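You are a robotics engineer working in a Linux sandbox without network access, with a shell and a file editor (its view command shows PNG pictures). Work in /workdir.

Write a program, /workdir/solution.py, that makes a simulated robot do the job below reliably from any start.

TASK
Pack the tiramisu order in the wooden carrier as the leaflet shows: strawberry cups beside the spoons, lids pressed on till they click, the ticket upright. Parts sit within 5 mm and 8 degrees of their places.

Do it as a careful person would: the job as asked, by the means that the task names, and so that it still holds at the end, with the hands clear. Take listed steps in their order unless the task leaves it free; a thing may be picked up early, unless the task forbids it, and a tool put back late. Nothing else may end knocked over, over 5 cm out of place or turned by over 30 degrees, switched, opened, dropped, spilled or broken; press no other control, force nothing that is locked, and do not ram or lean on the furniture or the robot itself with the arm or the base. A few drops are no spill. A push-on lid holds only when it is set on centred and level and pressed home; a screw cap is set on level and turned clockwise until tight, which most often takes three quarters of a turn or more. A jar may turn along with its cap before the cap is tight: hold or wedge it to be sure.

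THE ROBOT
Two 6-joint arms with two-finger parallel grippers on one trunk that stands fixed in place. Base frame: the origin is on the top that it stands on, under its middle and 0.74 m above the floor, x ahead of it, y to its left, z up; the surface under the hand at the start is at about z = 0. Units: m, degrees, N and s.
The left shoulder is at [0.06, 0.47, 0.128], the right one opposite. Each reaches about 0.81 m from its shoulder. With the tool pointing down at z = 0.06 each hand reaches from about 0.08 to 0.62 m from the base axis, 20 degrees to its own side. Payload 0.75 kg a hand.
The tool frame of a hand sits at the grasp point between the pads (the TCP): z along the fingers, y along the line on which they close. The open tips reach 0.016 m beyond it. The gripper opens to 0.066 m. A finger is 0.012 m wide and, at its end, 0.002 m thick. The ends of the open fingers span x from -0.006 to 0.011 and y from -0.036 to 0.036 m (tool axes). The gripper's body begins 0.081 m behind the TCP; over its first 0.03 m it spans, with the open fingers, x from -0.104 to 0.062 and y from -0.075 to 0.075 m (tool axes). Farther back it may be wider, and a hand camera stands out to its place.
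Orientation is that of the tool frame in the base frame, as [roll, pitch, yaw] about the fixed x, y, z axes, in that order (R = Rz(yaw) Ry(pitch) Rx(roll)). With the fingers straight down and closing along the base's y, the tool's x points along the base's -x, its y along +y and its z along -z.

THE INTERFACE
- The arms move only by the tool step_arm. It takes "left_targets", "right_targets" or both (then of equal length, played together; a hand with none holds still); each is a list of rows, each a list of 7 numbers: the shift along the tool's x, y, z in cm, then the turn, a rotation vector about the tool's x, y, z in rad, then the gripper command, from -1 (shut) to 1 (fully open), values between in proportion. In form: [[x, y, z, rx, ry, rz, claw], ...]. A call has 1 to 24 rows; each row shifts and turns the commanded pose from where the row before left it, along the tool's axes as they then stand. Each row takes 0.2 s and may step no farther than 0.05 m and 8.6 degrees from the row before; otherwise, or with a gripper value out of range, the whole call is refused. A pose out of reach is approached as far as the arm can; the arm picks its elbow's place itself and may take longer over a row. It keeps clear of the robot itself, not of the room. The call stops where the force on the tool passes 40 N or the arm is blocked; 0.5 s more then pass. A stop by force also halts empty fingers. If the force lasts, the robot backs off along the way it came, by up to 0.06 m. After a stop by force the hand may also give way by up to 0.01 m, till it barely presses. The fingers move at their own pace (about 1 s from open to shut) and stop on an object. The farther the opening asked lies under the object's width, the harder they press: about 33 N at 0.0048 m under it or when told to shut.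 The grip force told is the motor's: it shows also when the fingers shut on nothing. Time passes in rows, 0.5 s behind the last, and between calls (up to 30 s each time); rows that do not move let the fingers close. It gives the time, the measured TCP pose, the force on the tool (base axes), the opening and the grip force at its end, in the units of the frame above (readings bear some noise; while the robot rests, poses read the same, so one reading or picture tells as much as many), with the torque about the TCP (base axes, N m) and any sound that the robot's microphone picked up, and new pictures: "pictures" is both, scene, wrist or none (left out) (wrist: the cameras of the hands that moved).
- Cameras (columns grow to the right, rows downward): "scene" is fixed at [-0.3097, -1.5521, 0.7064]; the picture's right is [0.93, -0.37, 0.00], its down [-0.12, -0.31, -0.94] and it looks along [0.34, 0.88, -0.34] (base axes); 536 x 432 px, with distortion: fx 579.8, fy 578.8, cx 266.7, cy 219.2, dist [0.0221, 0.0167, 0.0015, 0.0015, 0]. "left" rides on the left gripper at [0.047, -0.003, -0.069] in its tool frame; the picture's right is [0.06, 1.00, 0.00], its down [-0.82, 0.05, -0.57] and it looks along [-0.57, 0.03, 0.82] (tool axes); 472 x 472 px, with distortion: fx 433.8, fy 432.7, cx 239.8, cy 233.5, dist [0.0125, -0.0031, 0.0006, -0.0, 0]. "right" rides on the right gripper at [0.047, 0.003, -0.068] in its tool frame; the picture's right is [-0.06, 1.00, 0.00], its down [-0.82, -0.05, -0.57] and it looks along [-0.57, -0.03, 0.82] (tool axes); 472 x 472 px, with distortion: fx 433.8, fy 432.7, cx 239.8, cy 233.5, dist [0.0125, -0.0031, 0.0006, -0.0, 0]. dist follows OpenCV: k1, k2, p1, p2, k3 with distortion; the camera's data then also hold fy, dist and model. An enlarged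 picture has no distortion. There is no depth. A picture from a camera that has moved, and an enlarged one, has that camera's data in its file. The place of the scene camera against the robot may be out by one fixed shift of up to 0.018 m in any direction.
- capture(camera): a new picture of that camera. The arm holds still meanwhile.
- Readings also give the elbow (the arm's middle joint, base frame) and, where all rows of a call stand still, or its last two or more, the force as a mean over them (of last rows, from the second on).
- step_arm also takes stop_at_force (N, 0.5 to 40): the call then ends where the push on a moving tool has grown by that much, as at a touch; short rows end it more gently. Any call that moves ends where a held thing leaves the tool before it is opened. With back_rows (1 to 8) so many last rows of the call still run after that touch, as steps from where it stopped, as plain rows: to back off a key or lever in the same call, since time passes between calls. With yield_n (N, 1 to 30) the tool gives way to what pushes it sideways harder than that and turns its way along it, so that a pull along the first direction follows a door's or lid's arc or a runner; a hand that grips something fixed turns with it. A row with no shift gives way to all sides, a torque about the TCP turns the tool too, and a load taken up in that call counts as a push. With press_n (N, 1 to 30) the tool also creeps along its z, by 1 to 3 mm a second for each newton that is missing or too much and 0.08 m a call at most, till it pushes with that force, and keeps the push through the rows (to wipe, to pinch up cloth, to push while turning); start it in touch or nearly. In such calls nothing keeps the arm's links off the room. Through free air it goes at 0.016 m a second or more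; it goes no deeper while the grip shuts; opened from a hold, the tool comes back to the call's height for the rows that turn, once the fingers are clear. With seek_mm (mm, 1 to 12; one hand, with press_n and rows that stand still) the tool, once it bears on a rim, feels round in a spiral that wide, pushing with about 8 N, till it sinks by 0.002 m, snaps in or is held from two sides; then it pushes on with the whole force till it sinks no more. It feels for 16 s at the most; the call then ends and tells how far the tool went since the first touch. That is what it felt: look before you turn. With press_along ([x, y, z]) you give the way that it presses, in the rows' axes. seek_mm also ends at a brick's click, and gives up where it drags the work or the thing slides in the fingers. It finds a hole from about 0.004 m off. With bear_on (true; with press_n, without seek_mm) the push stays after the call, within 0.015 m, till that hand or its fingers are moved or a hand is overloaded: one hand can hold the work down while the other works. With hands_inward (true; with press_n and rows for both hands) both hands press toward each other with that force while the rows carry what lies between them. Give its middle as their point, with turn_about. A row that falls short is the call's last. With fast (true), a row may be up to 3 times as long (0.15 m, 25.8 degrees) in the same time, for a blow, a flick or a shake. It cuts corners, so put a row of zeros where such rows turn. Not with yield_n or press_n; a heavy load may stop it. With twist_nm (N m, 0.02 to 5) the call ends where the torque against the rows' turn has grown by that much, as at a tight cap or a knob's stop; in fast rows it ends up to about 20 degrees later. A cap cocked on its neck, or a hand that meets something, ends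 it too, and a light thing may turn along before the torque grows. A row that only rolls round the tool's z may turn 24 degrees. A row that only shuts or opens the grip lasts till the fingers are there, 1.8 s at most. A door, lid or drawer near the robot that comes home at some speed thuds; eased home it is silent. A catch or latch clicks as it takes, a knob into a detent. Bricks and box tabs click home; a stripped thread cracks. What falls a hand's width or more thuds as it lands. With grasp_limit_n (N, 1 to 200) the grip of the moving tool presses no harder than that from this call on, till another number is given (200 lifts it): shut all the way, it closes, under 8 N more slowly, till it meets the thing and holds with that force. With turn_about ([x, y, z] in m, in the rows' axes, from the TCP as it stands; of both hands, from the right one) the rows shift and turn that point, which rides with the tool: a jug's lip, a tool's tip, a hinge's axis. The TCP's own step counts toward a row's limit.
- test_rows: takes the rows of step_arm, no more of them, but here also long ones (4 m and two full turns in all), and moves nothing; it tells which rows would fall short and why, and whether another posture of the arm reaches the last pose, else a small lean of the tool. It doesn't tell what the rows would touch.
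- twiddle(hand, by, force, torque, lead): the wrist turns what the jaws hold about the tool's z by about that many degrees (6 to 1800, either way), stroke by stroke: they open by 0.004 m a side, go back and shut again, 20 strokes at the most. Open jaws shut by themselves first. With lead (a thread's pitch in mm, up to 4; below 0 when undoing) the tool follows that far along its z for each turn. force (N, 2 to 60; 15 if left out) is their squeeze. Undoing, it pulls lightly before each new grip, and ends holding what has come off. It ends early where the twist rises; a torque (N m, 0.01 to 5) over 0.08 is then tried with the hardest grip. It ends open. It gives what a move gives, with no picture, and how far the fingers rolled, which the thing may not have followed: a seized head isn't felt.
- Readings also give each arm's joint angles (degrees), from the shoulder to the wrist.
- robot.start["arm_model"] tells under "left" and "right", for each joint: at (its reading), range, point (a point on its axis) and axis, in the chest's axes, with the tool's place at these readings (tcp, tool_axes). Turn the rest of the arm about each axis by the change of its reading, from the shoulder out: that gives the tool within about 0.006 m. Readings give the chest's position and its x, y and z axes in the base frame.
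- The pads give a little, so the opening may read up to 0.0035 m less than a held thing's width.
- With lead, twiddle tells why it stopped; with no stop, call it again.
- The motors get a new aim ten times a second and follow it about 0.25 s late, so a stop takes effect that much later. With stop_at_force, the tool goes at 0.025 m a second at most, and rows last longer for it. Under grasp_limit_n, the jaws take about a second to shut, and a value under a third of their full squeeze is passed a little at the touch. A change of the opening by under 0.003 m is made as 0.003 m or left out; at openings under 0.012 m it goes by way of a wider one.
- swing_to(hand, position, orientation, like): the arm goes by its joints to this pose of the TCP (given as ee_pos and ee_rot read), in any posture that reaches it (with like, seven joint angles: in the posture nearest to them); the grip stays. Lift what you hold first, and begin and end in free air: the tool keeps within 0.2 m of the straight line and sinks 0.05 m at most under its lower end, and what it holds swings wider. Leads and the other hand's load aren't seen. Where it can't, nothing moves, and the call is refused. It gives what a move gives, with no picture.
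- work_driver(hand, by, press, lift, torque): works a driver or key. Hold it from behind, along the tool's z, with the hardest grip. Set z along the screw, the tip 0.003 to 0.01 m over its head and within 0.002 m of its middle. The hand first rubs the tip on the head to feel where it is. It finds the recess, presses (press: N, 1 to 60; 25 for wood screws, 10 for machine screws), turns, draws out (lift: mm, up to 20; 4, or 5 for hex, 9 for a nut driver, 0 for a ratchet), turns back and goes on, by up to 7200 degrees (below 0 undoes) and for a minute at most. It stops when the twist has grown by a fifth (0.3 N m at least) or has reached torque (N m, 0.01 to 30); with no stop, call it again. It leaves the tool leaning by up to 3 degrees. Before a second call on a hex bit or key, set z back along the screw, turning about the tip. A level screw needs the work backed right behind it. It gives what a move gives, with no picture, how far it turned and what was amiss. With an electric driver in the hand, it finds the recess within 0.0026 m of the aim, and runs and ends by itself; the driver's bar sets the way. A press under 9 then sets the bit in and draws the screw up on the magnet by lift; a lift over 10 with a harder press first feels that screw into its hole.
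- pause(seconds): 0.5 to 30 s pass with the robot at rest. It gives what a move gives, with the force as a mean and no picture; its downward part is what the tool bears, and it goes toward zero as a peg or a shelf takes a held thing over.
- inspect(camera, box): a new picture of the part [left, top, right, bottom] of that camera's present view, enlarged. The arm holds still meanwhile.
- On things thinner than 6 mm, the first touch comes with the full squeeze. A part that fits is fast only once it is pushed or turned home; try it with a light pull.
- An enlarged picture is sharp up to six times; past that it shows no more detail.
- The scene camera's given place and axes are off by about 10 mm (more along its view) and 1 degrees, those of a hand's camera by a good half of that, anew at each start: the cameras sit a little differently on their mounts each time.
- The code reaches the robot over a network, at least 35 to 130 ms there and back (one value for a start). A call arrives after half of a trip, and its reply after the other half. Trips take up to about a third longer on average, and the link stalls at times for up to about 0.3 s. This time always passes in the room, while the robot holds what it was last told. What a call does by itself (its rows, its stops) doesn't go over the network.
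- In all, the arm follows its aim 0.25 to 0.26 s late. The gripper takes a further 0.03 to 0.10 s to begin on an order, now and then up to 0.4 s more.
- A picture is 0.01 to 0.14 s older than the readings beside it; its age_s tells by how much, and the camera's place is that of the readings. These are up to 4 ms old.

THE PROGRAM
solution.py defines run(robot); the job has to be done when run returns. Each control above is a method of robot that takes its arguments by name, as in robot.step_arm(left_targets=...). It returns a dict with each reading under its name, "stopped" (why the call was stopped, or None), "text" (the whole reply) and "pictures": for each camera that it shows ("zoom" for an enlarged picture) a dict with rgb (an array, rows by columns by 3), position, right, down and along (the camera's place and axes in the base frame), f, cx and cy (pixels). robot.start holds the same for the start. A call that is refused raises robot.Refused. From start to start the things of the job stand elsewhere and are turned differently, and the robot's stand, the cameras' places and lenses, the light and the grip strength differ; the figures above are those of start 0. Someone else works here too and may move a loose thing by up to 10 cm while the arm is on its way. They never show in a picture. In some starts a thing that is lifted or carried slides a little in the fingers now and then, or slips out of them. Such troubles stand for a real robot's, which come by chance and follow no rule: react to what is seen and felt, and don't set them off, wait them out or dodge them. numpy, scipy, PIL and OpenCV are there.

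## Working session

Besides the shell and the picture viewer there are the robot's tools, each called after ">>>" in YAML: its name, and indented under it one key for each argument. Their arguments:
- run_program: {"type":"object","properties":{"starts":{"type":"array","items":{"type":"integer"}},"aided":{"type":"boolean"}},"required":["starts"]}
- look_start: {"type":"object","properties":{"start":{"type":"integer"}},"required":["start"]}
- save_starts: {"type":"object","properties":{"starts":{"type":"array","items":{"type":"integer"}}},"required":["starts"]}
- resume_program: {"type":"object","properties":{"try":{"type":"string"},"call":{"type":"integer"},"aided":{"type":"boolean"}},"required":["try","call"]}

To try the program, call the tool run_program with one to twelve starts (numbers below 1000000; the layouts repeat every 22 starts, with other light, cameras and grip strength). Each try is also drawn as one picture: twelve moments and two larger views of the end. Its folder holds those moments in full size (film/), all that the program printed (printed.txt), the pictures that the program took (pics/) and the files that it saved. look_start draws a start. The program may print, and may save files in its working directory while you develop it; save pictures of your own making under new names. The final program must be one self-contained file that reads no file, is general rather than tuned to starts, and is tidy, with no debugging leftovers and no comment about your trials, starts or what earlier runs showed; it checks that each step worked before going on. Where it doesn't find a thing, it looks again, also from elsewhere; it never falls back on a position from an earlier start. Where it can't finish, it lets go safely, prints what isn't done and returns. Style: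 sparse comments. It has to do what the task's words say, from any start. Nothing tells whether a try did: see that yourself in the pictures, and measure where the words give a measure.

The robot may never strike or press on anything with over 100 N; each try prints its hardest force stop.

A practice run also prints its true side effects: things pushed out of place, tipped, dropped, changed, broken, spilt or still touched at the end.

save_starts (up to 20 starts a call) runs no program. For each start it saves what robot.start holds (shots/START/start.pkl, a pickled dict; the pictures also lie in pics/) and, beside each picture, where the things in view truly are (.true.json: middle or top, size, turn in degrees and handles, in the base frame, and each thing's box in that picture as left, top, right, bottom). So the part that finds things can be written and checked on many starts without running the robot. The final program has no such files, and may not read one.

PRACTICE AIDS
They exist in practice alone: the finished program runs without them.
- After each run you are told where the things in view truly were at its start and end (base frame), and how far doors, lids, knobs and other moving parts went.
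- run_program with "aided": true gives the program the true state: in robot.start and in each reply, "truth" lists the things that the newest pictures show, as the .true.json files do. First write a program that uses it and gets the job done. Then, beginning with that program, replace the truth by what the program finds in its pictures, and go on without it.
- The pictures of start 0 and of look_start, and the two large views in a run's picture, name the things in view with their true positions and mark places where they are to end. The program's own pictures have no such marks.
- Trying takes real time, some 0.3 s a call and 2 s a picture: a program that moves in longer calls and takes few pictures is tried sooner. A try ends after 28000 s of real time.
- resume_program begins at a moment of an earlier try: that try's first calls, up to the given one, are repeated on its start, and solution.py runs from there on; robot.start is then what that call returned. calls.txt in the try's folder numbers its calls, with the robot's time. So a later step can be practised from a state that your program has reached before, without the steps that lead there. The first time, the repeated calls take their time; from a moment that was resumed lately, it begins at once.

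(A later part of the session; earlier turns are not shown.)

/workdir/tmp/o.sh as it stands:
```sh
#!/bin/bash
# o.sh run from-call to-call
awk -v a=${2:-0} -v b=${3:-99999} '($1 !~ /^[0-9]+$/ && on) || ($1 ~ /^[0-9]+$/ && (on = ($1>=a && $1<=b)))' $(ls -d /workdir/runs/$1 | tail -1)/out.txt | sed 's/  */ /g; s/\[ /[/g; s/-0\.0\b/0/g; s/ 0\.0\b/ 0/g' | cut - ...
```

>>> run_program:
  starts: [15,12,3,20]
  aided: true

```text
start 15: the program ran to its end; ended at 549 s after 381 calls; force stops 0; side effects: none; picture: runs/032_start15/film.png
truly, at the start (base frame, m): wooden dessert carrier middle [0.377, 0.056, 0.02], turned 79.0 degrees; ice pack middle [0.415, 0.505, 0.012], turned 118.0 degrees; card pot holder middle [0.305, 0.306, 0.029], turned -97.0 degrees; coffee tiramisu cup middle [0.203, -0.064, 0.03], turned -59.0 degrees; strawberry tiramisu cup middle [0.184, -0.16, 0.03], turned -98.0 degrees; coffee tiramisu cup middle [0.334, -0.136, 0.03], turned -26.0 degrees; strawberry tiramisu cup middle [0.341, -0.237, 0.03], turned 51.0 degrees; wooden dessert spoon middle [0.502, 0.465, 0.053], turned -90.0 degrees; wooden dessert spoon middle [0.502, 0.425, 0.053], turned -90.0 degrees; wooden dessert spoon middle [0.497, 0.385, 0.053], turned -90.0 degrees; wooden dessert spoon middle [0.502, 0.345, 0.053], turned -90.0 degrees; order ticket middle [0.501, 0.265, 0.049], turned -90.0 degrees; domed lid middle [0.173, -0.31, 0.008], turned 5.0 degrees; domed lid middle [0.391, -0.391, 0.008], turned 150.0 degrees; domed lid middle [0.455, -0.132, 0.008], turned 76.0 degrees; domed lid middle [0.461, -0.256, 0.008], turned -62.0 degrees
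truly, at the end (base frame, m): wooden dessert carrier middle [0.377, 0.056, 0.02], turned 79.0 degrees; ice pack middle [0.415, 0.505, 0.012], turned 118.0 degrees; card pot holder middle [0.305, 0.306, 0.029], turned -97.0 degrees; coffee tiramisu cup middle [0.203, -0.064, 0.03], turned -59.0 degrees; strawberry tiramisu cup middle [0.184, -0.16, 0.03], turned -98.0 degrees; coffee tiramisu cup middle [0.334, -0.136, 0.03], turned -26.0 degrees; strawberry tiramisu cup middle [0.341, -0.237, 0.03], turned 51.0 degrees; wooden dessert spoon middle [0.345, 0.164, 0.055], turned -101.0 degrees; wooden dessert spoon middle [0.384, 0.157, 0.055], turned -101.0 degrees; wooden dessert spoon middle [0.497, 0.386, 0.053], turned -90.0 degrees; wooden dessert spoon middle [0.505, 0.345, 0.052], turned -90.0 degrees; order ticket middle [0.284, 0.064, 0.062], turned 79.0 degrees; domed lid middle [0.173, -0.31, 0.008], turned 5.0 degrees; domed lid middle [0.391, -0.391, 0.008], turned 150.0 degrees; domed lid middle [0.455, -0.132, 0.008], turned 76.0 degrees; domed lid middle [0.461, -0.256, 0.008], turned -62.0 degrees

start 12: the program ran to its end; ended at 693 s after 536 calls; force stops 0; side effects: none; picture: runs/032_start12/film.png
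truly, at the start (base frame, m): wooden dessert carrier middle [0.308, 0.069, 0.02], turned -98.0 degrees; ice pack middle [0.393, 0.576, 0.012], turned 10.0 degrees; card pot holder middle [0.291, 0.362, 0.029], turned -95.0 degrees; coffee tiramisu cup middle [0.11, -0.005, 0.03], turned 3.0 degrees; strawberry tiramisu cup middle [0.236, -0.111, 0.03], turned -73.0 degrees; coffee tiramisu cup middle [0.476, -0.049, 0.03], turned -150.0 degrees; strawberry tiramisu cup middle [0.273, -0.267, 0.03], turned 6.0 degrees; wooden dessert spoon middle [0.503, 0.465, 0.053], turned -90.0 degrees; wooden dessert spoon middle [0.503, 0.425, 0.053], turned -90.0 degrees; wooden dessert spoon middle [0.497, 0.385, 0.053], turned -90.0 degrees; wooden dessert spoon middle [0.503, 0.345, 0.053], turned -90.0 degrees; order ticket middle [0.502, 0.265, 0.049], turned -90.0 degrees; domed lid middle [0.198, -0.424, 0.008], turned -161.0 degrees; domed lid middle [0.407, -0.374, 0.008], turned -81.0 degrees; domed lid middle [0.435, -0.183, 0.008], turned -82.0 degrees; domed lid middle [0.499, -0.292, 0.008], turned -82.0 degrees
truly, at the end (base frame, m): wooden dessert carrier middle [0.308, 0.069, 0.02], turned -98.0 degrees; ice pack middle [0.393, 0.576, 0.012], turned 10.0 degrees; card pot holder middle [0.291, 0.362, 0.029], turned -95.0 degrees; coffee tiramisu cup middle [0.11, -0.005, 0.03], turned 3.0 degrees; strawberry tiramisu cup middle [0.236, -0.111, 0.03], turned -73.0 degrees; coffee tiramisu cup middle [0.476, -0.049, 0.03], turned -150.0 degrees; strawberry tiramisu cup middle [0.273, -0.267, 0.03], turned 6.0 degrees; wooden dessert spoon middle [0.349, -0.038, 0.055], turned -97.0 degrees; wooden dessert spoon middle [0.311, -0.033, 0.055], turned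 -98.0 degrees; wooden dessert spoon middle [0.497, 0.385, 0.053], turned -90.0 degrees; wooden dessert spoon middle [0.546, 0.349, 0.025], turned -89.0 degrees; order ticket middle [0.404, 0.065, 0.063], turned -97.0 degrees; domed lid middle [0.198, -0.424, 0.008], turned -161.0 degrees; domed lid middle [0.407, -0.374, 0.008], turned -81.0 degrees; domed lid middle [0.435, -0.183, 0.008], turned -82.0 degrees; domed lid middle [0.499, -0.292, 0.008], turned -82.0 degrees

start 3: the program ran to its end; ended at 730 s after 549 calls; force stops 0; side effects: none; picture: runs/032_start3/film.png
truly, at the start (base frame, m): wooden dessert carrier middle [0.297, -0.032, 0.02], turned -88.0 degrees; ice pack middle [0.266, 0.441, 0.012], turned 152.0 degrees; card pot holder middle [0.215, 0.226, 0.029], turned 64.0 degrees; coffee tiramisu cup middle [0.072, -0.297, 0.03], turned 131.0 degrees; strawberry tiramisu cup middle [0.204, -0.402, 0.03], turned 117.0 degrees; coffee tiramisu cup middle [0.122, -0.089, 0.03], turned -38.0 degrees; strawberry tiramisu cup middle [0.197, -0.259, 0.03], turned -157.0 degrees; wooden dessert spoon middle [0.403, 0.365, 0.053], turned -90.0 degrees; wooden dessert spoon middle [0.403, 0.325, 0.053], turned -90.0 degrees; wooden dessert spoon middle [0.397, 0.285, 0.053], turned -90.0 degrees; wooden dessert spoon middle [0.403, 0.245, 0.053], turned -90.0 degrees; order ticket middle [0.402, 0.165, 0.049], turned -90.0 degrees; domed lid middle [0.413, -0.431, 0.008], turned -118.0 degrees; domed lid middle [0.373, -0.224, 0.008], turned -60.0 degrees; domed lid middle [0.361, -0.344, 0.008], turned -78.0 degrees; leaflet middle [0.536, -0.1, 0.133], turned -90.0 degrees
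truly, at the end (base frame, m): wooden dessert carrier middle [0.297, -0.032, 0.02], turned -88.0 degrees; ice pack middle [0.266, 0.441, 0.012], turned 152.0 degrees; card pot holder middle [0.215, 0.226, 0.029], turned 64.0 degrees; coffee tiramisu cup middle [0.072, -0.297, 0.03], turned 131.0 degrees; strawberry tiramisu cup middle [0.204, -0.402, 0.03], turned 117.0 degrees; coffee tiramisu cup middle [0.122, -0.089, 0.03], turned -38.0 degrees; strawberry tiramisu cup middle [0.197, -0.259, 0.03], turned -157.0 degrees; wooden dessert spoon middle [0.403, 0.365, 0.053], turned -90.0 degrees; wooden dessert spoon middle [0.351, -0.13, 0.055], turned -88.0 degrees; wooden dessert spoon middle [0.353, 0.312, 0.001], turned 15.0 degrees; wooden dessert spoon middle [0.501, 0.249, 0.001], turned -84.0 degrees; order ticket middle [0.401, 0.151, 0.055], turned -90.0 degrees; domed lid middle [0.218, -0.501, 0.008], turned 44.0 degrees; domed lid middle [0.413, -0.431, 0.008], turned -118.0 degrees; domed lid middle [0.373, -0.224, 0.008], turned -60.0 degrees; domed lid middle [0.361, -0.344, 0.008], turned -78.0 degrees
, arm, thing, hold, grasp)
    ~~~~^^^^^^^^^^^^^^^^^^^^^^^^^^^^^^^
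  File "solution.py", line 1992, in g
    try: r=f(*a,**k)
           ~^^^^^^^^
  File "solution.py", line 1553, in pick
    raise Trouble(f"the {thing.kind.name} isn't where it was")
<run_path>.Trouble: the spoon isn't where it was

start 20: the program ran to its end; ended at 583 s after 398 calls; force stops 0; side effects: none; picture: runs/032_start20/film.png
truly, at the start (base frame, m): wooden dessert carrier middle [0.26, -0.026, 0.02], turned -93.0 degrees; ice pack middle [0.262, 0.482, 0.012], turned -151.0 degrees; card pot holder middle [0.263, 0.243, 0.029], turned -116.0 degrees; coffee tiramisu cup middle [0.043, -0.136, 0.03], turned -123.0 degrees; coffee tiramisu cup middle [0.312, -0.194, 0.03], turned -12.0 degrees; wooden dessert spoon middle [0.453, 0.295, 0.053], turned -90.0 degrees; order ticket middle [0.452, 0.215, 0.049], turned -90.0 degrees; domed lid middle [0.274, -0.341, 0.008], turned -175.0 degrees; domed lid middle [0.38, -0.454, 0.008], turned 85.0 degrees; domed lid middle [0.401, -0.243, 0.008], turned -128.0 degrees; domed lid middle [0.49, -0.372, 0.008], turned -79.0 degrees; leaflet middle [0.568, -0.067, 0.133], turned -86.0 degrees
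truly, at the end (base frame, m): wooden dessert carrier middle [0.26, -0.026, 0.02], turned -93.0 degrees; ice pack middle [0.262, 0.482, 0.012], turned -151.0 degrees; card pot holder middle [0.263, 0.243, 0.029], turned -116.0 degrees; coffee tiramisu cup middle [0.043, -0.136, 0.03], turned -123.0 degrees; strawberry tiramisu cup middle [0.145, -0.294, 0.03], turned -60.0 degrees; coffee tiramisu cup middle [0.312, -0.194, 0.03], turned -12.0 degrees; strawberry tiramisu cup middle [0.189, -0.201, 0.03], turned 121.0 degrees; wooden dessert spoon middle [0.453, 0.415, 0.053], turned -90.0 degrees; wooden dessert spoon middle [0.453, 0.374, 0.053], turned -90.0 degrees; wooden dessert spoon middle [0.271, -0.126, 0.055], turned 88.0 degrees; wooden dessert spoon middle [0.31, -0.129, 0.055], turned -93.0 degrees; order ticket middle [0.355, -0.019, 0.063], turned -93.0 degrees; domed lid middle [0.274, -0.341, 0.008], turned -175.0 degrees; domed lid middle [0.38, -0.454, 0.008], turned 85.0 degrees; domed lid middle [0.401, -0.243, 0.008], turned -128.0 degrees; domed lid middle [0.49, -0.372, 0.008], turned -79.0 degrees
```

```bash
cd /workdir && for s in 3 12; do echo "=== $s"; W=190 bash tmp/o.sh 032_start$s 0 99999 | grep -v "carrie " | awk '/pick/{on=1} on' | head -64; done
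```

```text
=== 3
 49 96 pick left spoon tilt 40 w17
 51 111 fit#224 l spoon OK 1.00/1.00 85 [0.6 -1.9 -0.7 -3.5 -0.1 -0.2] tru [3.0 -1.5 -0.8] y-1 t3
 62 124 descend gate 21: 33.3/0.9 26.4/1.1 23.4/0.5 20.5/0.4 18.5/0.8 15.5/0.8 12.1/0.9 7.1/0.7 0.2/0.9!-3 [0.0 -0.3 0.4]
 63 126 shut 16.1 F 16.2
 65 128 fit#225 l spoon OK 0.86/0.86 43 [-0.5 1.0 0.3 0.6 0.4 -0.6] tru [3.7 -1.1 -0.7] y-1 t3
 66 132 put_back left
 69 140 fit#226 l spoon OK 1.00/1.00 29 [2.2 -0.1 -0.3 -0.1 -1.6 0.3] tru [3.8 1.7 -0.9] y-1 t1
 75 147 descend gate 24: 35.4/0.2 27.8/0.3 25.5/1.1 23.7/0.7 23.4/0.6 23.3/0.1!5 [0.0 0 0.2]
 83 155 descend gate 24: 34.1/0.3 30.1/0.3 27.0/1.4 27.1/0.5 23.8/0.4 23.2/0.7 23.1/0.6!4 23.1/0.7!6 [-0.1 0.3 0.1]
 93 166 descend gate 24: 33.7/2.3 31.6/1.4 31.0/0.6 26.8/0.4 23.8/0.8 22.8/0.4 22.7/1.9 22.0/2.3!3 20.5/1.8!4 19.4/1.4!6 [0.2 0.3 0.2]
 103 176 descend gate 24: 36.0/0.4 30.1/0.6 28.0/0.8 26.8/0.6 23.0/0.8 21.4/0.4 19.1/0.1 19.1/0.3 19.0/0.3!4 19.0/0.6!6 [-0.3 0.4 0.3]
 112 185 descend gate 24: 32.7/1.2!-3 32.9/0.9 31.5/0.2 27.6/0.5 24.9/0.6 21.8/1.0 19.4/0.9 18.9/1.0 19.1/1.4!5 [-0.1 0.3 0.4]
 131 204 descend gate 24: 34.5/1.0 30.5/1.1 28.5/1.6 28.5/1.0 28.9/0.8 28.6/1.0 29.0/0.1 26.8/0.3 25.8/2.2 25.8/1.2 27.4/0.2 25.9/0.8 26.5/1.4 27.2/0.5 24.7/1.1 22.6/0.4 19.5/0.3 19.1/0.3 19
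 149 222 descend gate 24: 34.2/1.2 31.9/1.0 28.9/1.5 29.1/1.6 29.2/1.4 29.1/0.8 26.6/1.8 26.5/1.5 26.6/0.9 26.9/0.7!-3 26.1/2.7 27.3/1.0 27.2/0.8 25.8/1.0 23.1/1.0 21.0/0.7 19.1/0.3!3 18.9/0
 159 233 descend gate 24: 32.4/0.6 28.8/0.5 25.2/1.1 22.9/1.0 20.2/0.8 18.9/0.2 18.7/0.5 17.9/1.6!3 15.1/0.9!4 14.3/1.5!8 [0.2 0.3 0.3]
 162 237 pick left spoon tilt 32 w17
 166 246 fit#227 l spoon OK 0.99/0.99 74 [0.6 -1.5 -0.3 3.2 -0.4 0.1] tru [4.3 -1.3 -0.4] y-1 t3
 179 262 descend gate 21: 34.5/0.7 25.9/0.3 24.3/1.5 22.7/1.4 20.8/0.7 17.9/1.0 15.6/1.0 12.9/0.5 8.8/0.1 2.8/0.8 -0.4/1.1 [-0.3 -0.2 0.2]
 180 264 shut 16.3 F 16.3
 182 266 fit#228 l spoon BAD 0.42/0.42 5 [0.2 -0.1 -0.5 0 0.3 0.1] tru [2.5 -0.6 -1.0] y-1 t5
 182 266 fit#229 l spoon BAD 0.59/0.59 13 [-9.1 0.3 -0.1 0.2 6.5 -0.1] tru [2.7 3.7 -0.9] y-1 t5
 183 270 put_back left
 186 278 fit#230 l spoon OK 0.75/0.75 24 [3.0 0.2 -0.4 0.2 -1.2 -0.3] tru [5.0 -1.3 -1.0] y-2 t7
 186 278 fit#231 l spoon OK 0.94/0.94 33 [11.4 1.2 0.3 0.7 -7.9 0] tru [4.5 1.6 -0.7] y-2 t7
 193 286 descend gate 24: 36.5/0.7 29.0/0.9 27.8/0.7 24.0/1.5 23.2/0.6 23.1/1.0!3 22.8/1.5!6 [0.1 0.3 0.3]
 203 296 descend gate 24: 33.7/1.2 31.4/1.1 28.1/1.7!-4 30.1/0.4 29.0/0.8 27.1/0.1 25.4/0.7 24.2/1.1 22.7/1.4!4 22.8/1.1!6 [0.1 0.2 0.2]
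 210 304 descend gate 24: 35.6/0.7 29.1/1.0 28.6/0.7 24.6/0.2 22.7/0.6 22.7/0.7!3 22.6/1.3!5 [-0.2 0.3 -0.2]
 218 312 descend gate 24: 33.2/1.6 31.3/1.8 30.1/0.9 28.5/0.5 25.9/0.6 23.6/1.5 22.5/0.9 22.5/0.8!5 [0.0 0 0.2]
 231 325 descend gate 24: 34.9/2.4!-3 34.3/0.7 27.6/1.0 26.4/1.0 26.5/1.5 27.8/0.9 28.0/1.2 27.3/0.5 26.0/0.7 23.0/2.0 22.6/1.9!3 21.4/1.9!4 21.3/1.8!6 [-0.2 0.4 -0.1]
 244 339 descend gate 24: 32.0/1.0 31.4/2.2 28.6/1.3 28.6/1.4 29.1/1.3 29.3/1.0 29.1/0.8 28.8/0.5 27.3/1.1 26.5/0.4 23.5/0.8 22.2/0.7 21.3/1.0!4 [0.1 0.3 0.2]
 255 350 descend gate 24: 36.2/1.7!-3 34.3/0.6 27.7/0.8 26.7/0.6 23.5/0.9 21.7/0.8 21.0/1.5 20.6/2.2 19.7/2.6!3 16.7/2.0!3 16.0/1.1!7 [0.1 0.3 0]
 269 364 descend gate 24: 34.1/1.9 32.6/1.9 30.7/1.5 29.9/1.1 28.9/1.0 28.5/0.6 25.7/0.9 27.0/0.4 25.3/0.6 21.7/1.9 19.7/0.8 17.9/0.6 16.1/0.8!3 15.7/2.4!7 [-0.2 0.3 0.2]
 272 368 pick left spoon tilt 32 w17
 276 377 fit#232 l spoon OK 1.00/1.00 85 [1.3 -3.0 -0.7 -6.2 -4.9 -0.3] tru [4.0 -1.4 -1.1] y-1 t8
 287 391 descend gate 21: 32.9/0.1 24.5/0.7 21.8/1.2 19.9/0.8 18.1/0.3 14.9/0.2 11.6/0.4 6.9/0.2 0.5/0.7 [0.1 -0.2 0.3]
 288 393 shut 16.1 F 15.8
 290 395 fit#233 l spoon OK 0.81/0.81 26 [0.5 1.4 0.1 0.8 -0.3 -0.5] tru [4.4 -1.8 -0.8] y-1 t7
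 291 400 put_back left
 293 404 fit#234 l spoon OK 1.00/1.00 33 [0.2 -1.0 -2.1 -0.5 -0.7 1.3] tru [4.5 -1.3 0.3] y0 t1
 306 418 descend gate 24: 34.7/2.5 31.4/1.7 29.4/1.1 28.9/1.2 28.9/0.5 25.7/0.1 23.8/0.5 22.1/1.8 18.3/0.4 15.5/0.7 11.6/0.6 6.3/0.3 0.7/1.0 [-0.2 0 0.2]
 309 422 pick left ticket tilt 24 w1
 312 426 fit#235 l ticket OK 0.98/0.98 61 [0.6 -0.8 0.5 -2.0 -0.5 -0.1] tru [2.8 -1.3 0] y-1 t2
 323 440 descend gate 22: 32.2/0.5 26.2/0.1 23.7/0.3 21.2/0.7 18.3/0.8 14.5/0.4 11.7/1.1 6.3/1.7 -0.4/0.4 [-0.2 0 0.1]
 324 442 shut 0.4 F 32.7
 327 446 put_back left
 337 457 descend gate 24: 38.8/0.7 31.0/1.8 29.5/1.3 27.7/0.7 24.4/0.7 24.3/1.4 24.4/1.5!3 24.3/1.3!5 [0.5 0.3 0]
 346 466 descend gate 24: 31.0/3.1!-3 31.8/1.4 31.5/2.1 30.1/0.2 27.7/1.1 26.9/0.6 24.9/0.6 24.9/1.5 24.8/2.1!4 [0.3 0.3 0.1]
 363 483 descend gate 24: 33.0/2.7 33.2/1.0 31.7/2.1 29.7/0.6 26.8/1.2 26.8/1.1 27.7/1.5 27.9/0.8 27.8/1.8 28.0/1.8 29.2/1.0 28.0/0.5 27.8/1.0 27.4/1.0 25.7/1.3 24.5/0.8!3 24.4/1.4!5 [0.6 0.
 377 497 descend gate 24: 35.5/2.8!-3 34.8/0.8 31.6/1.1 30.2/0.7 27.1/1.2 27.0/1.5 26.8/1.0 26.9/1.0 28.7/0.5 26.0/0.5 24.9/0.8 24.5/1.5 24.3/2.5!4 24.5/1.7!6 [0.5 0.3 -0.2]
 395 515 descend gate 24: 34.2/1.1 33.1/1.9 27.9/1.9 28.3/0.1 27.3/1.5 26.1/1.5 26.1/1.8 27.5/0.6 27.0/1.9 26.4/1.3 27.2/0.8 27.7/0.4 26.7/1.0 26.4/1.0 24.8/1.9 24.5/1.4 24.4/2.0!3 24.5/2.9!
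 410 530 descend gate 24: 33.0/1.1 30.7/0.3 29.5/0.8 28.5/1.2 27.1/1.3 27.9/1.2 28.1/1.6 28.0/1.9 29.2/0.4 29.2/2.0 27.0/2.8 27.2/0.7 24.8/1.8 24.7/2.1!3 24.4/2.3!4 [0.5 0.3 -0.1]
 419 539 descend gate 24: 36.1/0.7 30.6/1.7 28.5/1.0 28.1/0.4 25.9/0.8 25.3/1.5 24.8/0.9 24.5/0.7!3 24.3/2.4!5 [0.4 0.3 -0.3]
 437 557 descend gate 24: 33.9/3.0 34.3/1.2 30.4/0.7 28.5/1.6 28.3/1.3 26.7/1.1 26.8/1.0 27.1/0.7 26.0/1.9 28.3/1.0 26.7/1.0 26.6/1.4 27.0/1.2 27.0/0.6 24.4/1.2 24.0/1.2 23.7/1.4!4 23.2/2.2!
 440 561 pack spoon 
 440 561 pick left spoon tilt 40 w17
 443 566 fit#236 l spoon OK 0.85/0.85 72 [-0.6 -1.1 -0.7 0.2 0.9 -0.4] tru [3.5 -1.3 -0.7] y-0 t1
 454 580 descend gate 21: 31.8/0.7 24.9/0.4 22.7/0.4 19.3/0.8 16.8/1.4 14.4/0.8 11.5/1.0 6.5/0.9 -0.2/1.2 [-0.2 -0.2 -0.1]
 455 582 shut 16.1 F 15.7
 457 584 fit#237 l spoon BAD 0.75/0.75 12 [-2.2 0.2 -0.2 0.1 0.7 0.3] tru [3.6 1.2 -0.2] y-0 t1
 457 584 fit#238 l spoon BAD 0.81/0.81 13 [-2.6 0 -0.1 0 0.8 0] tru [3.5 1.6 -0.1] y-1 t1
 463 594 fit#241 l spoon BAD 0.32/0.32 16 [-2.8 -0.4 -3.8 -0.3 -0.1 1.0] tru [-0.7 3.6 8.0] y1 t2
 463 594 fit#242 l spoon OK 0.81/0.81 42 [4.7 1.0 -10.5 0.6 -3.2 0.8] tru [0.2 -1.3 1.2] y1 t2
 463 594 fit#244 r spoon OK 0.53/0.81 43 [-1.6 -0.2 -0.4 -0.2 2.1 -0.7] tru [0 -1.5 2.0] y0 t2
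 478 609 descend gate 32: 42.6/0.8 38.5/1.7 34.9/1.9 35.2/1.6 35.2/0.4 35.5/1.4 34.9/1.6 35.5/0.7 33.2/1.8 33.1/4.1 32.9/0.8 32.9/0.6 32.9/1.1!3 32.9/1.1!4 32.5/1.6!5 [-0.1 0.4 0]
=== 12
 48 95 pick left spoon tilt 24 w2
 50 109 fit#203 l spoon OK 0.99/0.99 85 [-0.8 0.6 0.5 -4.0 -0.2 -0.1] tru [9.6 -0.4 0.4] y-1 t3
 63 124 descend gate 21: 34.2/0.5 27.7/0.7 25.1/0.6 22.5/0.3 19.1/0.5 17.0/0.6 15.5/0.4 11.9/0.3 8.1/0.2 1.4/0.1 -0.7/0.7 [0.0 -0.1 0.1]
 64 126 shut 1.2 F 17.5
 67 131 put_back left
 79 146 descend gate 24: 38.9/3.1 34.5/0.5 27.4/1.7 26.3/0.2 25.5/0.9 24.8/0.3 24.9/1.2 24.6/2.2!3 24.5/3.5!4 24.3/2.6!5 [0.2 0.8 0.3]
 89 156 descend gate 24: 32.4/0.7!-4 32.3/1.4 30.3/1.0 29.3/1.2 28.6/0.6 25.4/2.1 24.0/0.6 23.7/2.0 23.7/2.4!3 23.6/2.1!5 [0.2 0.5 0.2]
 102 170 descend gate 24: 30.8/1.8!-5 31.1/1.6!-3 31.5/1.8 31.3/1.1 30.8/0.8 28.6/1.2 28.1/1.1 27.8/1.2 26.0/1.4 26.2/0.3 24.6/0.8 23.9/1.5 23.8/2.4!3 [0.4 0.5 -0.2]
 112 180 descend gate 24: 32.3/1.4!-4 32.8/0.3 30.6/1.3 28.1/0.2 26.6/0.4 24.9/1.3 23.6/0.9 23.4/2.7!3 23.0/4.1!4 23.2/4.0!5 [0.2 0.8 -0.3]
 121 189 descend gate 24: 31.6/1.3!-3 30.7/1.6!-3 30.3/0.3 28.0/0.3 27.9/0.1 26.9/0.9 26.3/0.7 23.8/0.2 22.8/0.5!3 [0 -0.1 0.1]
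 130 199 descend gate 24: 35.1/1.1!-3 32.9/1.3 31.0/0.5 29.9/1.0 28.6/0.5 25.2/0.4 23.0/0.6 22.3/2.1 22.0/2.7!3 [-0.1 0.5 0]
 139 208 descend gate 24: 33.1/2.1!-5 34.1/1.5 33.1/0.5 27.2/0.1 26.0/0.7 22.1/0.9 21.9/2.1 21.8/2.1 21.8/1.9!4 [0.1 0.5 -0.2]
 154 223 descend gate 24: 31.1/1.3 31.5/1.1 29.9/0.8 29.9/0.5 26.3/1.2 27.6/0.5 25.7/0.8 26.8/0.7 26.5/1.3 26.6/0.9 27.1/0.2 22.6/1.2 21.6/1.3 21.4/0.3!4 21.1/1.4!5 [0 0.2 0.1]
 157 227 pick left spoon tilt 16 w2
 160 232 fit#204 l spoon OK 0.89/0.89 76 [-0.4 -0.8 -0.3 1.4 -0.4 -0.3] tru [10.1 -0.6 -0.3] y-1 t3
 173 247 descend gate 21: 33.5/0.6 28.7/1.0 25.2/1.3 22.5/1.4 19.7/0.9 16.9/1.0 15.1/1.1 11.9/1.0 7.9/0.6 1.6/0.4 -0.9/0.8 [-0.1 -0.2 -0.1]
 174 249 shut 1.2 F 17.0
 177 256 put_back left
 186 267 descend gate 24: 37.1/0.6 28.5/0.5 24.6/0.6 23.6/0.4 23.6/0.8 23.6/2.7!3 23.5/2.8!5 [0.0 0.6 -0.2]
 196 278 descend gate 24: 31.6/1.7 30.1/0.4 29.7/1.3 29.2/1.0 27.6/0.5 27.6/1.1 27.2/0.3 25.1/0.3 23.5/0.4 23.5/1.6!4 [0.1 0.2 0]
 204 286 descend gate 24: 34.4/1.0!-4 33.0/0.9!-3 32.6/0.1 29.0/0.8 28.4/0.7 26.0/0.6 23.7/0.9 23.3/1.8 [0.1 0.5 0]
 214 296 descend gate 24: 32.3/0.7!-5 31.6/0.9 29.7/0.4 28.5/1.4 27.2/0.6 24.6/0.5 23.0/1.8 22.9/3.5 22.7/2.4!4 22.2/1.5!6 [0 0.5 0]
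 227 310 descend gate 24: 31.3/1.5!-4 30.7/0.2!-3 29.2/0.8 29.2/0.6 27.2/0.1 25.7/0.6 23.0/0.2 21.8/1.3 20.4/1.5 16.6/1.0 12.4/0.6 6.6/1.2 0.4/1.8 [0.1 -0.4 0.1]
 230 314 pick left spoon tilt 8 w2
 233 320 fit#205 l spoon OK 0.95/0.95 70 [-2.4 1.1 -0.5 -3.1 0 0.3] tru [10.0 1.1 -0.6] y-0 t3
 245 336 descend gate 21: 35.4/0.6 29.0/0.8 24.5/0.5 21.7/0.7 19.4/0.5 16.9/0.4 12.1/0.4 9.9/0.5 4.8/0.6 -0.1/0.9 [-0.1 0 0.1]
 246 338 shut 1.2 F 17.4
 249 344 put_back left
 259 357 descend gate 24: 37.2/0.7 30.4/1.1 28.4/1.3 27.4/0.0 24.5/1.4 23.7/1.3 23.2/3.6 22.8/1.6!4 [0.1 0.3 0.3]
 276 375 descend gate 24: 31.3/1.8!-3 31.6/0.7 30.9/1.1 29.0/0.5 27.7/1.1 27.3/1.1 27.3/0.9 27.2/1.6 27.3/0.5 24.4/1.1 21.7/0.4 19.4/0.8 16.8/0.9 12.5/0.4 7.3/0.3 1.0/0.3 -1.2/0.1 [-0.2 -0.3
 279 379 pick left ticket tilt 0 w1
 282 385 fit#206 l ticket OK 0.97/0.97 60 [0.0 0.7 0.8 -2.2 -0.2 -0.1] tru [8.4 -1.2 0.2] y-1 t2
 295 400 descend gate 22: 37.8/0.5!3 27.5/0.2 22.9/1.2 22.7/0.5 19.8/0.7 17.3/0.4 14.5/0.5 13.3/0.6 9.0/0.6 1.3/0.9 -1.2/0.3 [-0.1 -0.2 0.1]
 296 402 shut 0.4 F 28.4
 299 407 put_back left
 312 421 descend gate 24: 35.7/1.2 34.7/0.8 31.5/1.3 28.3/1.1 26.4/0.4 25.5/0.8 26.1/0.6 24.7/0.8 24.7/1.1 24.6/1.2!4 24.8/1.6!6 [0.1 0.5 -0.1]
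 319 428 descend gate 24: 29.9/1.2 28.9/1.1 26.9/0.7 26.0/0.3 24.9/0.2 24.7/1.2 24.7/1.2!4 [0.0 0.4 0.2]
 338 447 descend gate 24: 35.2/0.6 31.6/1.4 29.0/0.8 28.7/0.9 27.5/1.0 26.9/1.2 27.0/0.9 27.1/0.4 22.9/2.0 21.4/1.8 19.3/2.0 16.7/1.7 14.4/2.0 11.1/0.8 4.5/1.0 1.0/1.1 0.9/1.2!3 0.9/1.3!3 0.
 341 451 pack spoon 
 341 451 pick left spoon tilt 24 w2
 345 462 fit#207 l spoon OK 0.78/0.78 67 [-1.2 0.1 -0.1 -3.8 -0.9 0.4] tru [9.9 0.6 -0.2] y0 t3
 358 478 descend gate 21: 35.1/0.8 27.9/0.1 24.6/0.4 23.2/0.3 18.4/0.9 18.1/0.8 16.1/0.3 13.8/1.1 9.5/0.7 3.1/0.7 0.4/0.7 [0.1 -0.3 0]
 359 480 shut 1.2 F 17.5
 367 493 fit#211 r spoon OK 0.71/0.71 62 [-0.1 -0.3 -5.5 0 0.1 0] tru [7.3 -0.8 4.9] y-1 t1
 367 493 fit#212 r spoon OK 0.99/0.99 92 [0.0 -0.2 -9.2 0.4 0 0] tru [7.1 -0.8 1.2] y-1 t1
 376 503 descend gate 32: 43.0/0.4 35.8/1.9 37.8/2.0 34.9/0.7 34.8/0.7 32.5/1.1 32.7/1.0 32.5/0.3!3 32.6/2.1!4 [0.2 0.4 0.3]
 377 504 lower -> False
 379 504 fit#215 r spoon OK 0.98/0.98 90 [0.0 -1.9 0.2 -1.5 0 0] tru [7.4 -1.7 0.8] y-0 t2
 379 504 fit#216 r spoon OK 0.97/0.97 89 [0.0 -1.9 0.2 -1.6 0 0] tru [7.4 -1.7 0.8] y-0 t2
 389 514 descend gate 32: 39.9/1.3 37.0/2.2 36.5/1.4 37.3/0.5 33.7/0.6 35.6/1.4 32.9/1.3 33.0/1.4 32.9/1.5 33.0/1.5!4 32.9/1.6!5 [0.4 0.5 0]
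 390 516 lower -> False
 392 516 fit#219 r spoon OK 0.98/0.98 90 [0 -0.7 0.2 -0.4 0 0] tru [6.9 -0.7 0.7] y-1 t1
 392 516 fit#220 r spoon OK 0.98/0.98 90 [0 -0.7 0.2 -0.4 0 0] tru [6.9 -0.7 0.7] y-1 t1
 407 531 descend gate 32: 47.6/1.1 42.4/0.9 37.9/0.4 35.1/0.6 26.4/1.9!-3 26.4/1.3 26.4/0.3 25.3/1.7 20.5/0.5 16.0/0.8 6.5/0.6 1.9/0.2 1.0/1.0 1.1/1.4 0.8/1.5!3 0.7/2.1!4 [0.1 0.3 -0.1]
 409 531 fit#223 r spoon OK 0.96/0.96 48 [0 -1.7 -0.5 -1.3 0 0] tru [7.8 -1.8 0.3] y-1 t2
 409 531 fit#224 r spoon BAD 0.42/0.45 42 [0 22.4 -1.2 -2.3 0 0] tru [32.4 -5.3 -0.3] y-1 t2
 409 531 lower -> True
 413 536 check spoon 
 413 536 fit#226 r spoon OK 0.96/0.96 74 [0.2 0.8 -0.1 -1.0 1.7 0.1] tru [7.4 -0.6 0.1] y-1 t1
 413 536 pack spoon 
 414 541 pick left spoon tilt 16 w2
 417 547 fit#227 l spoon OK 0.91/0.91 78 [-2.0 -1.2 -0.4 -5.5 0.3 -0.2] tru [10.5 1.8 -0.6] y-0 t6
 430 564 descend gate 21: 33.0/0.8!-3 26.6/0.3 25.8/0.2 21.5/0.1 19.9/0.3 18.5/0.5 16.8/1.0 13.2/0.8 9.6/0.8 4.8/1.0 -0.3/0.6 [0.1 -0.4 -0.3]
 431 566 shut 1.2 F 17.0
```

```bash
cd /workdir && for s in 15 20 12; do echo "=== $s"; W=170 bash tmp/o.sh 032_start$s 0 99999 | grep -v "carrie " | awk '/ pack /{on=1} on' | grep -v "shut\| pick \|check" | head -30; done
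```

```text
=== 15
 239 354 pack spoon 
 243 363 fit#221 l spoon OK 0.88/0.88 76 [0.0 -0.6 -0.4 -3.5 0.3 -0.3] tru [2.4 -4.9 -0.5] y-1 t3
 255 378 descend gate 21: 35.2/1.4 26.3/0.8 21.9/1.0 20.3/0.6 18.1/0.4 16.4/0.6 14.4/1.3 10.5/0.8 5.8/1.1 -0.7/0.4 [-0.1 -0.3 0]
 264 392 fit#225 r spoon BAD 0.43/0.43 32 [0 0 -1.8 0.4 0 0] tru [-1.0 -5.0 10.2] y-0 t0
 264 392 fit#226 r spoon OK 0.89/0.89 75 [0.0 0.1 -10.6 0.1 0 0] tru [-0.7 -5.2 1.5] y-0 t0
 279 408 descend gate 32: 41.0/2.1 40.1/1.0 38.7/1.0 38.3/1.4 35.7/0.5 34.6/0.4 33.6/0.3 30.9/0.1 28.9/0.4 25.5/1.0 22.7/0.2 18.2/0.2 12.4/1.2 4.0/0.7 0.3/0.4 [-0.2 -0.2 
 281 408 fit#229 r spoon OK 0.83/0.83 34 [0 0.1 -0.4 0.1 0 0] tru [-0.4 -4.7 0.4] y-0 t0
 281 408 fit#230 r spoon OK 0.83/0.83 34 [0 0.1 -0.6 0 0 0] tru [-0.4 -4.7 0.2] y-0 t0
 281 408 lower -> True
 285 412 fit#232 r spoon OK 0.81/0.81 62 [0.1 -0.3 0 -2.8 -0.9 -0.1] tru [-0.5 -4.5 0.4] y-0 t3
 285 412 pack spoon 
 289 423 fit#233 l spoon OK 0.95/0.95 81 [-0.5 -0.1 -0.5 -1.2 -0.1 0] tru [0.8 -3.3 -0.5] y-0 t1
 301 439 descend gate 21: 32.5/1.0 26.7/1.1 24.1/1.0 21.6/0.1 19.4/0.7 16.1/0.5 14.2/0.3 11.8/0.6 7.1/0.7 0.5/0.7 [0.1 0.1 -0.1]
 310 453 fit#237 r spoon BAD 0.41/0.41 32 [0 0.9 -2.6 0.4 0 0] tru [-0.2 -4.7 7.9] y-0 t0
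 310 453 fit#238 r spoon OK 0.84/0.84 72 [0.0 0.8 -10.0 0.1 0 0] tru [-0.1 -4.7 0.5] y-0 t0
 324 468 descend gate 32: 39.5/0.8!-3 38.3/1.5 38.2/1.5 37.9/0.6 35.2/1.5 35.3/0.5 32.9/0.5 29.8/1.1 27.5/0.6 23.9/0.9 21.5/0.7 17.1/1.0 9.6/0.3 0.4/0.4 [-0.1 -0.1 -0.1]
 326 468 fit#241 r spoon OK 0.64/0.64 28 [0 0 -0.4 -0.2 0 0] tru [-1.0 -5.0 0.6] y0 t0
 326 468 fit#242 r spoon OK 0.68/0.68 30 [0 -0.4 -0.8 -0.5 0 0] tru [-1.1 -5.0 0.1] y0 t0
 326 468 lower -> True
 330 472 fit#244 r spoon OK 0.88/0.88 68 [0 0 0.1 -2.2 -0.6 0.1] tru [-0.1 -5.1 0.3] y0 t2
 330 472 pack ticket 
 334 483 fit#245 l ticket OK 1.00/1.00 62 [-0.4 -0.5 0.4 0.3 -0.8 0] tru [0.8 -4.4 -0.1] y-0 t0
 345 497 descend gate 22: 34.1/0.6 26.5/0.7 22.7/0.2 20.8/0.4 16.2/0.6 14.3/0.3 10.1/0.1 4.7/0.8 -0.3/1.0 [0 -0.1 0]
 356 517 fit#249 r ticket OK 0.94/0.94 78 [-1.3 -0.3 -11.4 -0.1 0.1 -0.1] tru [-0.8 -6.2 -0.1] y-1 t0
 356 517 fit#250 r ticket OK 0.95/0.95 79 [-1.2 -0.2 -11.6 0 0.1 -0.1] tru [-0.8 -6.2 -0.4] y-1 t0
 371 532 descend gate 20: 30.8/1.3 29.5/1.2 26.4/0.5 26.2/0.4 23.7/1.0 23.0/0.6 23.1/0.3 22.1/0.4 19.6/0.0 18.1/0.3 15.0/0.3 11.8/0.5 7.6/0.4 1.5/0.7 0.4/0.8 [-0.3 -0.1 0
 373 532 fit#253 r ticket OK 0.94/0.94 48 [-0.2 0 -0.2 0 0 0] tru [-1.2 -5.0 0.5] y-1 t0
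 373 532 fit#254 r ticket OK 0.94/0.94 48 [-0.2 0 -0.2 0 0 0] tru [-1.2 -5.0 0.5] y-1 t0
 373 532 lower -> True
 377 536 fit#258 r ticket OK 1.00/1.00 65 [0.4 0.4 0.2 3.7 0.4 -0.4] tru [-0.8 -5.2 1.1] y-0 t5
=== 20
 251 386 pack spoon 
 254 391 fit#222 l spoon OK 0.95/0.95 81 [1.6 -0.3 -0.6 -7.1 -1.2 -0.5] tru [-4.4 1.1 -1.0] y-0 t8
 266 406 descend gate 21: 32.8/1.3 26.3/0.2 23.7/0.6 20.4/0.5 17.2/0.9 14.1/0.6 11.3/0.6 6.4/0.7 0.9/0.5 -1.3/0.2 [0 -0.2 0]
 269 410 fit#223 l spoon OK 0.94/0.94 61 [-1.6 0.4 0.1 0.3 0.9 0.4] tru [-5.4 1.9 0.3] y1 t8
 275 421 fit#226 l spoon OK 0.88/0.88 63 [0.8 0 -10.3 0.1 -1.3 0.2] tru [-5.4 2.6 1.6] y1 t1
 275 421 fit#228 r spoon OK 0.92/0.92 82 [-1.3 -0.6 -1.1 -0.2 1.8 -1.2] tru [-6.0 2.3 0.4] y0 t1
 293 441 descend gate 32: 39.7/1.6 40.7/0.7 40.5/1.3 37.2/0.7 36.8/0.6 34.0/1.9 35.5/0.5 29.3/1.2!-3 28.6/0.9 28.6/0.9 28.8/0.6 27.1/0.7 22.7/0.7 20.8/1.0 16.0/0.3 6.3/0.
 295 441 fit#230 l spoon OK 0.77/0.77 44 [1.9 0.2 -0.1 0.1 -1.4 0.5] tru [-5.7 1.9 0.9] y1 t0
 295 441 fit#232 r spoon OK 0.80/0.80 36 [-2.2 -0.3 0.1 -0.1 1.3 -0.6] tru [-6.3 1.9 0.1] y0 t0
 295 441 lower -> True
 299 446 fit#234 r spoon OK 0.95/0.95 73 [0.8 0.3 0 -0.9 0.3 -0.1] tru [-6.6 1.9 -0.2] y0 t2
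 299 446 pack spoon 
 303 457 fit#235 l spoon OK 0.98/0.98 83 [1.0 1.5 -0.4 1.4 0.8 0.4] tru [-5.0 1.6 -0.5] y180 t2
 315 472 descend gate 21: 34.3/0.2 26.2/0.3 23.2/1.0 21.2/1.0 17.0/0.2 16.2/0.4 13.3/1.2 9.4/0.7 3.5/1.0 -0.8/1.3 [0.1 -0.3 0.4]
 318 476 fit#236 l spoon OK 0.68/0.68 50 [-0.8 1.5 -0.5 1.0 0.7 0.2] tru [-5.4 2.9 0.3] y-180 t3
 318 476 fit#237 l spoon OK 0.68/0.68 49 [-1.4 1.5 -0.6 0.9 1.4 0.2] tru [-5.4 3.0 0.1] y-180 t3
 324 487 fit#240 l spoon OK 0.88/0.88 65 [1.7 -0.1 -10.4 0 -1.9 -0.1] tru [-5.6 1.9 1.6] y180 t1
 324 487 fit#242 r spoon OK 0.87/0.87 76 [-1.2 -0.5 -1.0 -0.2 1.4 0.2] tru [-5.9 2.0 0.4] y-180 t1
 336 501 descend gate 32: 41.5/1.1 40.2/1.1 33.6/0.4 32.3/0.9 30.1/0.6 27.9/0.7 26.6/0.5 23.1/0.4 19.4/1.0 13.5/1.0 6.8/1.2 0.1/1.5 [0 -0.3 0.4]
 338 501 fit#244 l spoon OK 0.83/0.83 48 [2.3 -0.2 -0.1 -0.1 -2.0 0.2] tru [-5.1 1.1 0.7] y-180 t1
 338 501 fit#246 r spoon BAD 0.43/0.43 10 [-1.4 -0.2 0 -0.1 0.8 -1.7] tru [-5.7 1.4 -0.2] y178 t1
 338 501 lower -> True
 342 506 fit#248 r spoon OK 0.81/0.81 52 [-0.9 0.3 0.1 -2.4 0.4 0.3] tru [-6.5 2.5 0] y-179 t6
 342 506 pack ticket 
 346 516 fit#249 l ticket OK 0.98/0.98 60 [-0.4 0.4 0.5 -0.1 -0.2 0.1] tru [-5.4 2.8 0] y-0 t0
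 359 533 descend gate 22: 34.2/0.4 24.8/2.0 24.7/0.1 21.5/1.0 20.2/0.8 18.9/0.4 15.6/0.4 13.6/0.4 8.4/0.2 2.9/0.5 -0.6/0.8 [-0.2 0 0.1]
 368 545 fit#255 r ticket OK 0.61/0.62 46 [0.0 0 0.1 0 0.2 0] tru [-5.2 2.0 12.5] y-1 t0
 368 545 fit#256 r ticket OK 0.91/0.93 73 [0.0 -0.1 -12.7 -0.1 0.1 0] tru [-5.1 2.0 -0.3] y-1 t0
 389 569 descend gate 20: 29.0/0.6 22.7/2.2 22.8/0.9 23.1/0.2 22.9/3.0 21.8/1.2 22.0/2.0 23.0/1.4 23.9/1.3 26.9/1.7 27.4/1.8 27.0/1.9 25.0/1.0 20.8/1.2 18.5/0.5 17.3/0.3 
 391 569 fit#259 r ticket OK 0.98/0.98 43 [0.1 -0.1 0.6 0 0 0.1] tru [-5.8 2.5 -0.1] y-1 t1
=== 12
 341 451 pack spoon 
 345 462 fit#207 l spoon OK 0.78/0.78 67 [-1.2 0.1 -0.1 -3.8 -0.9 0.4] tru [9.9 0.6 -0.2] y0 t3
 358 478 descend gate 21: 35.1/0.8 27.9/0.1 24.6/0.4 23.2/0.3 18.4/0.9 18.1/0.8 16.1/0.3 13.8/1.1 9.5/0.7 3.1/0.7 0.4/0.7 [0.1 -0.3 0]
 367 493 fit#211 r spoon OK 0.71/0.71 62 [-0.1 -0.3 -5.5 0 0.1 0] tru [7.3 -0.8 4.9] y-1 t1
 367 493 fit#212 r spoon OK 0.99/0.99 92 [0.0 -0.2 -9.2 0.4 0 0] tru [7.1 -0.8 1.2] y-1 t1
 376 503 descend gate 32: 43.0/0.4 35.8/1.9 37.8/2.0 34.9/0.7 34.8/0.7 32.5/1.1 32.7/1.0 32.5/0.3!3 32.6/2.1!4 [0.2 0.4 0.3]
 377 504 lower -> False
 379 504 fit#215 r spoon OK 0.98/0.98 90 [0.0 -1.9 0.2 -1.5 0 0] tru [7.4 -1.7 0.8] y-0 t2
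 379 504 fit#216 r spoon OK 0.97/0.97 89 [0.0 -1.9 0.2 -1.6 0 0] tru [7.4 -1.7 0.8] y-0 t2
 389 514 descend gate 32: 39.9/1.3 37.0/2.2 36.5/1.4 37.3/0.5 33.7/0.6 35.6/1.4 32.9/1.3 33.0/1.4 32.9/1.5 33.0/1.5!4 32.9/1.6!5 [0.4 0.5 0]
 390 516 lower -> False
 392 516 fit#219 r spoon OK 0.98/0.98 90 [0 -0.7 0.2 -0.4 0 0] tru [6.9 -0.7 0.7] y-1 t1
 392 516 fit#220 r spoon OK 0.98/0.98 90 [0 -0.7 0.2 -0.4 0 0] tru [6.9 -0.7 0.7] y-1 t1
 407 531 descend gate 32: 47.6/1.1 42.4/0.9 37.9/0.4 35.1/0.6 26.4/1.9!-3 26.4/1.3 26.4/0.3 25.3/1.7 20.5/0.5 16.0/0.8 6.5/0.6 1.9/0.2 1.0/1.0 1.1/1.4 0.8/1.5!3 0.7/2.1!4
 409 531 fit#223 r spoon OK 0.96/0.96 48 [0 -1.7 -0.5 -1.3 0 0] tru [7.8 -1.8 0.3] y-1 t2
 409 531 fit#224 r spoon BAD 0.42/0.45 42 [0 22.4 -1.2 -2.3 0 0] tru [32.4 -5.3 -0.3] y-1 t2
 409 531 lower -> True
 413 536 fit#226 r spoon OK 0.96/0.96 74 [0.2 0.8 -0.1 -1.0 1.7 0.1] tru [7.4 -0.6 0.1] y-1 t1
 413 536 pack spoon 
 417 547 fit#227 l spoon OK 0.91/0.91 78 [-2.0 -1.2 -0.4 -5.5 0.3 -0.2] tru [10.5 1.8 -0.6] y-0 t6
 430 564 descend gate 21: 33.0/0.8!-3 26.6/0.3 25.8/0.2 21.5/0.1 19.9/0.3 18.5/0.5 16.8/1.0 13.2/0.8 9.6/0.8 4.8/1.0 -0.3/0.6 [0.1 -0.4 -0.3]
 439 579 fit#231 r spoon BAD 0.47/0.47 39 [0.0 -1.3 -2.1 -0.5 0 0] tru [7.7 -1.7 8.5] y-0 t2
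 439 579 fit#232 r spoon OK 0.85/0.85 78 [0 -1.6 -9.2 -1.0 0 0] tru [7.7 -1.6 1.4] y-0 t2
 456 597 descend gate 32: 43.6/0.8 40.0/1.1!-3 38.0/0.7!-3 36.4/0.6!-3 33.4/1.5!-3 33.4/1.3 31.4/0.2 29.4/0.5 29.1/0.4 26.5/0.6 23.3/0.5 19.8/0.4 13.3/0.5 4.9/0.9 1.1/1.1
 458 597 fit#235 r spoon OK 0.74/0.74 37 [0.0 0.4 -1.1 0 0 0] tru [7.3 -0.8 0.3] y-1 t2
 458 597 fit#236 r spoon BAD 0.23/0.23 11 [0 5.4 1.1 1.8 0 0] tru [10.9 -1.3 2.5] y-1 t2
 458 597 lower -> True
 462 602 fit#238 r spoon OK 0.73/0.73 56 [0.3 -1.5 0 -5.5 0.6 -0.1] tru [7.3 -1.1 0] y-0 t6
 462 602 pack ticket 
 466 613 fit#239 l ticket OK 0.95/0.98 59 [0.1 0.4 0.9 3.8 -0.2 0] tru [8.5 -1.2 1.3] y-1 t4
```

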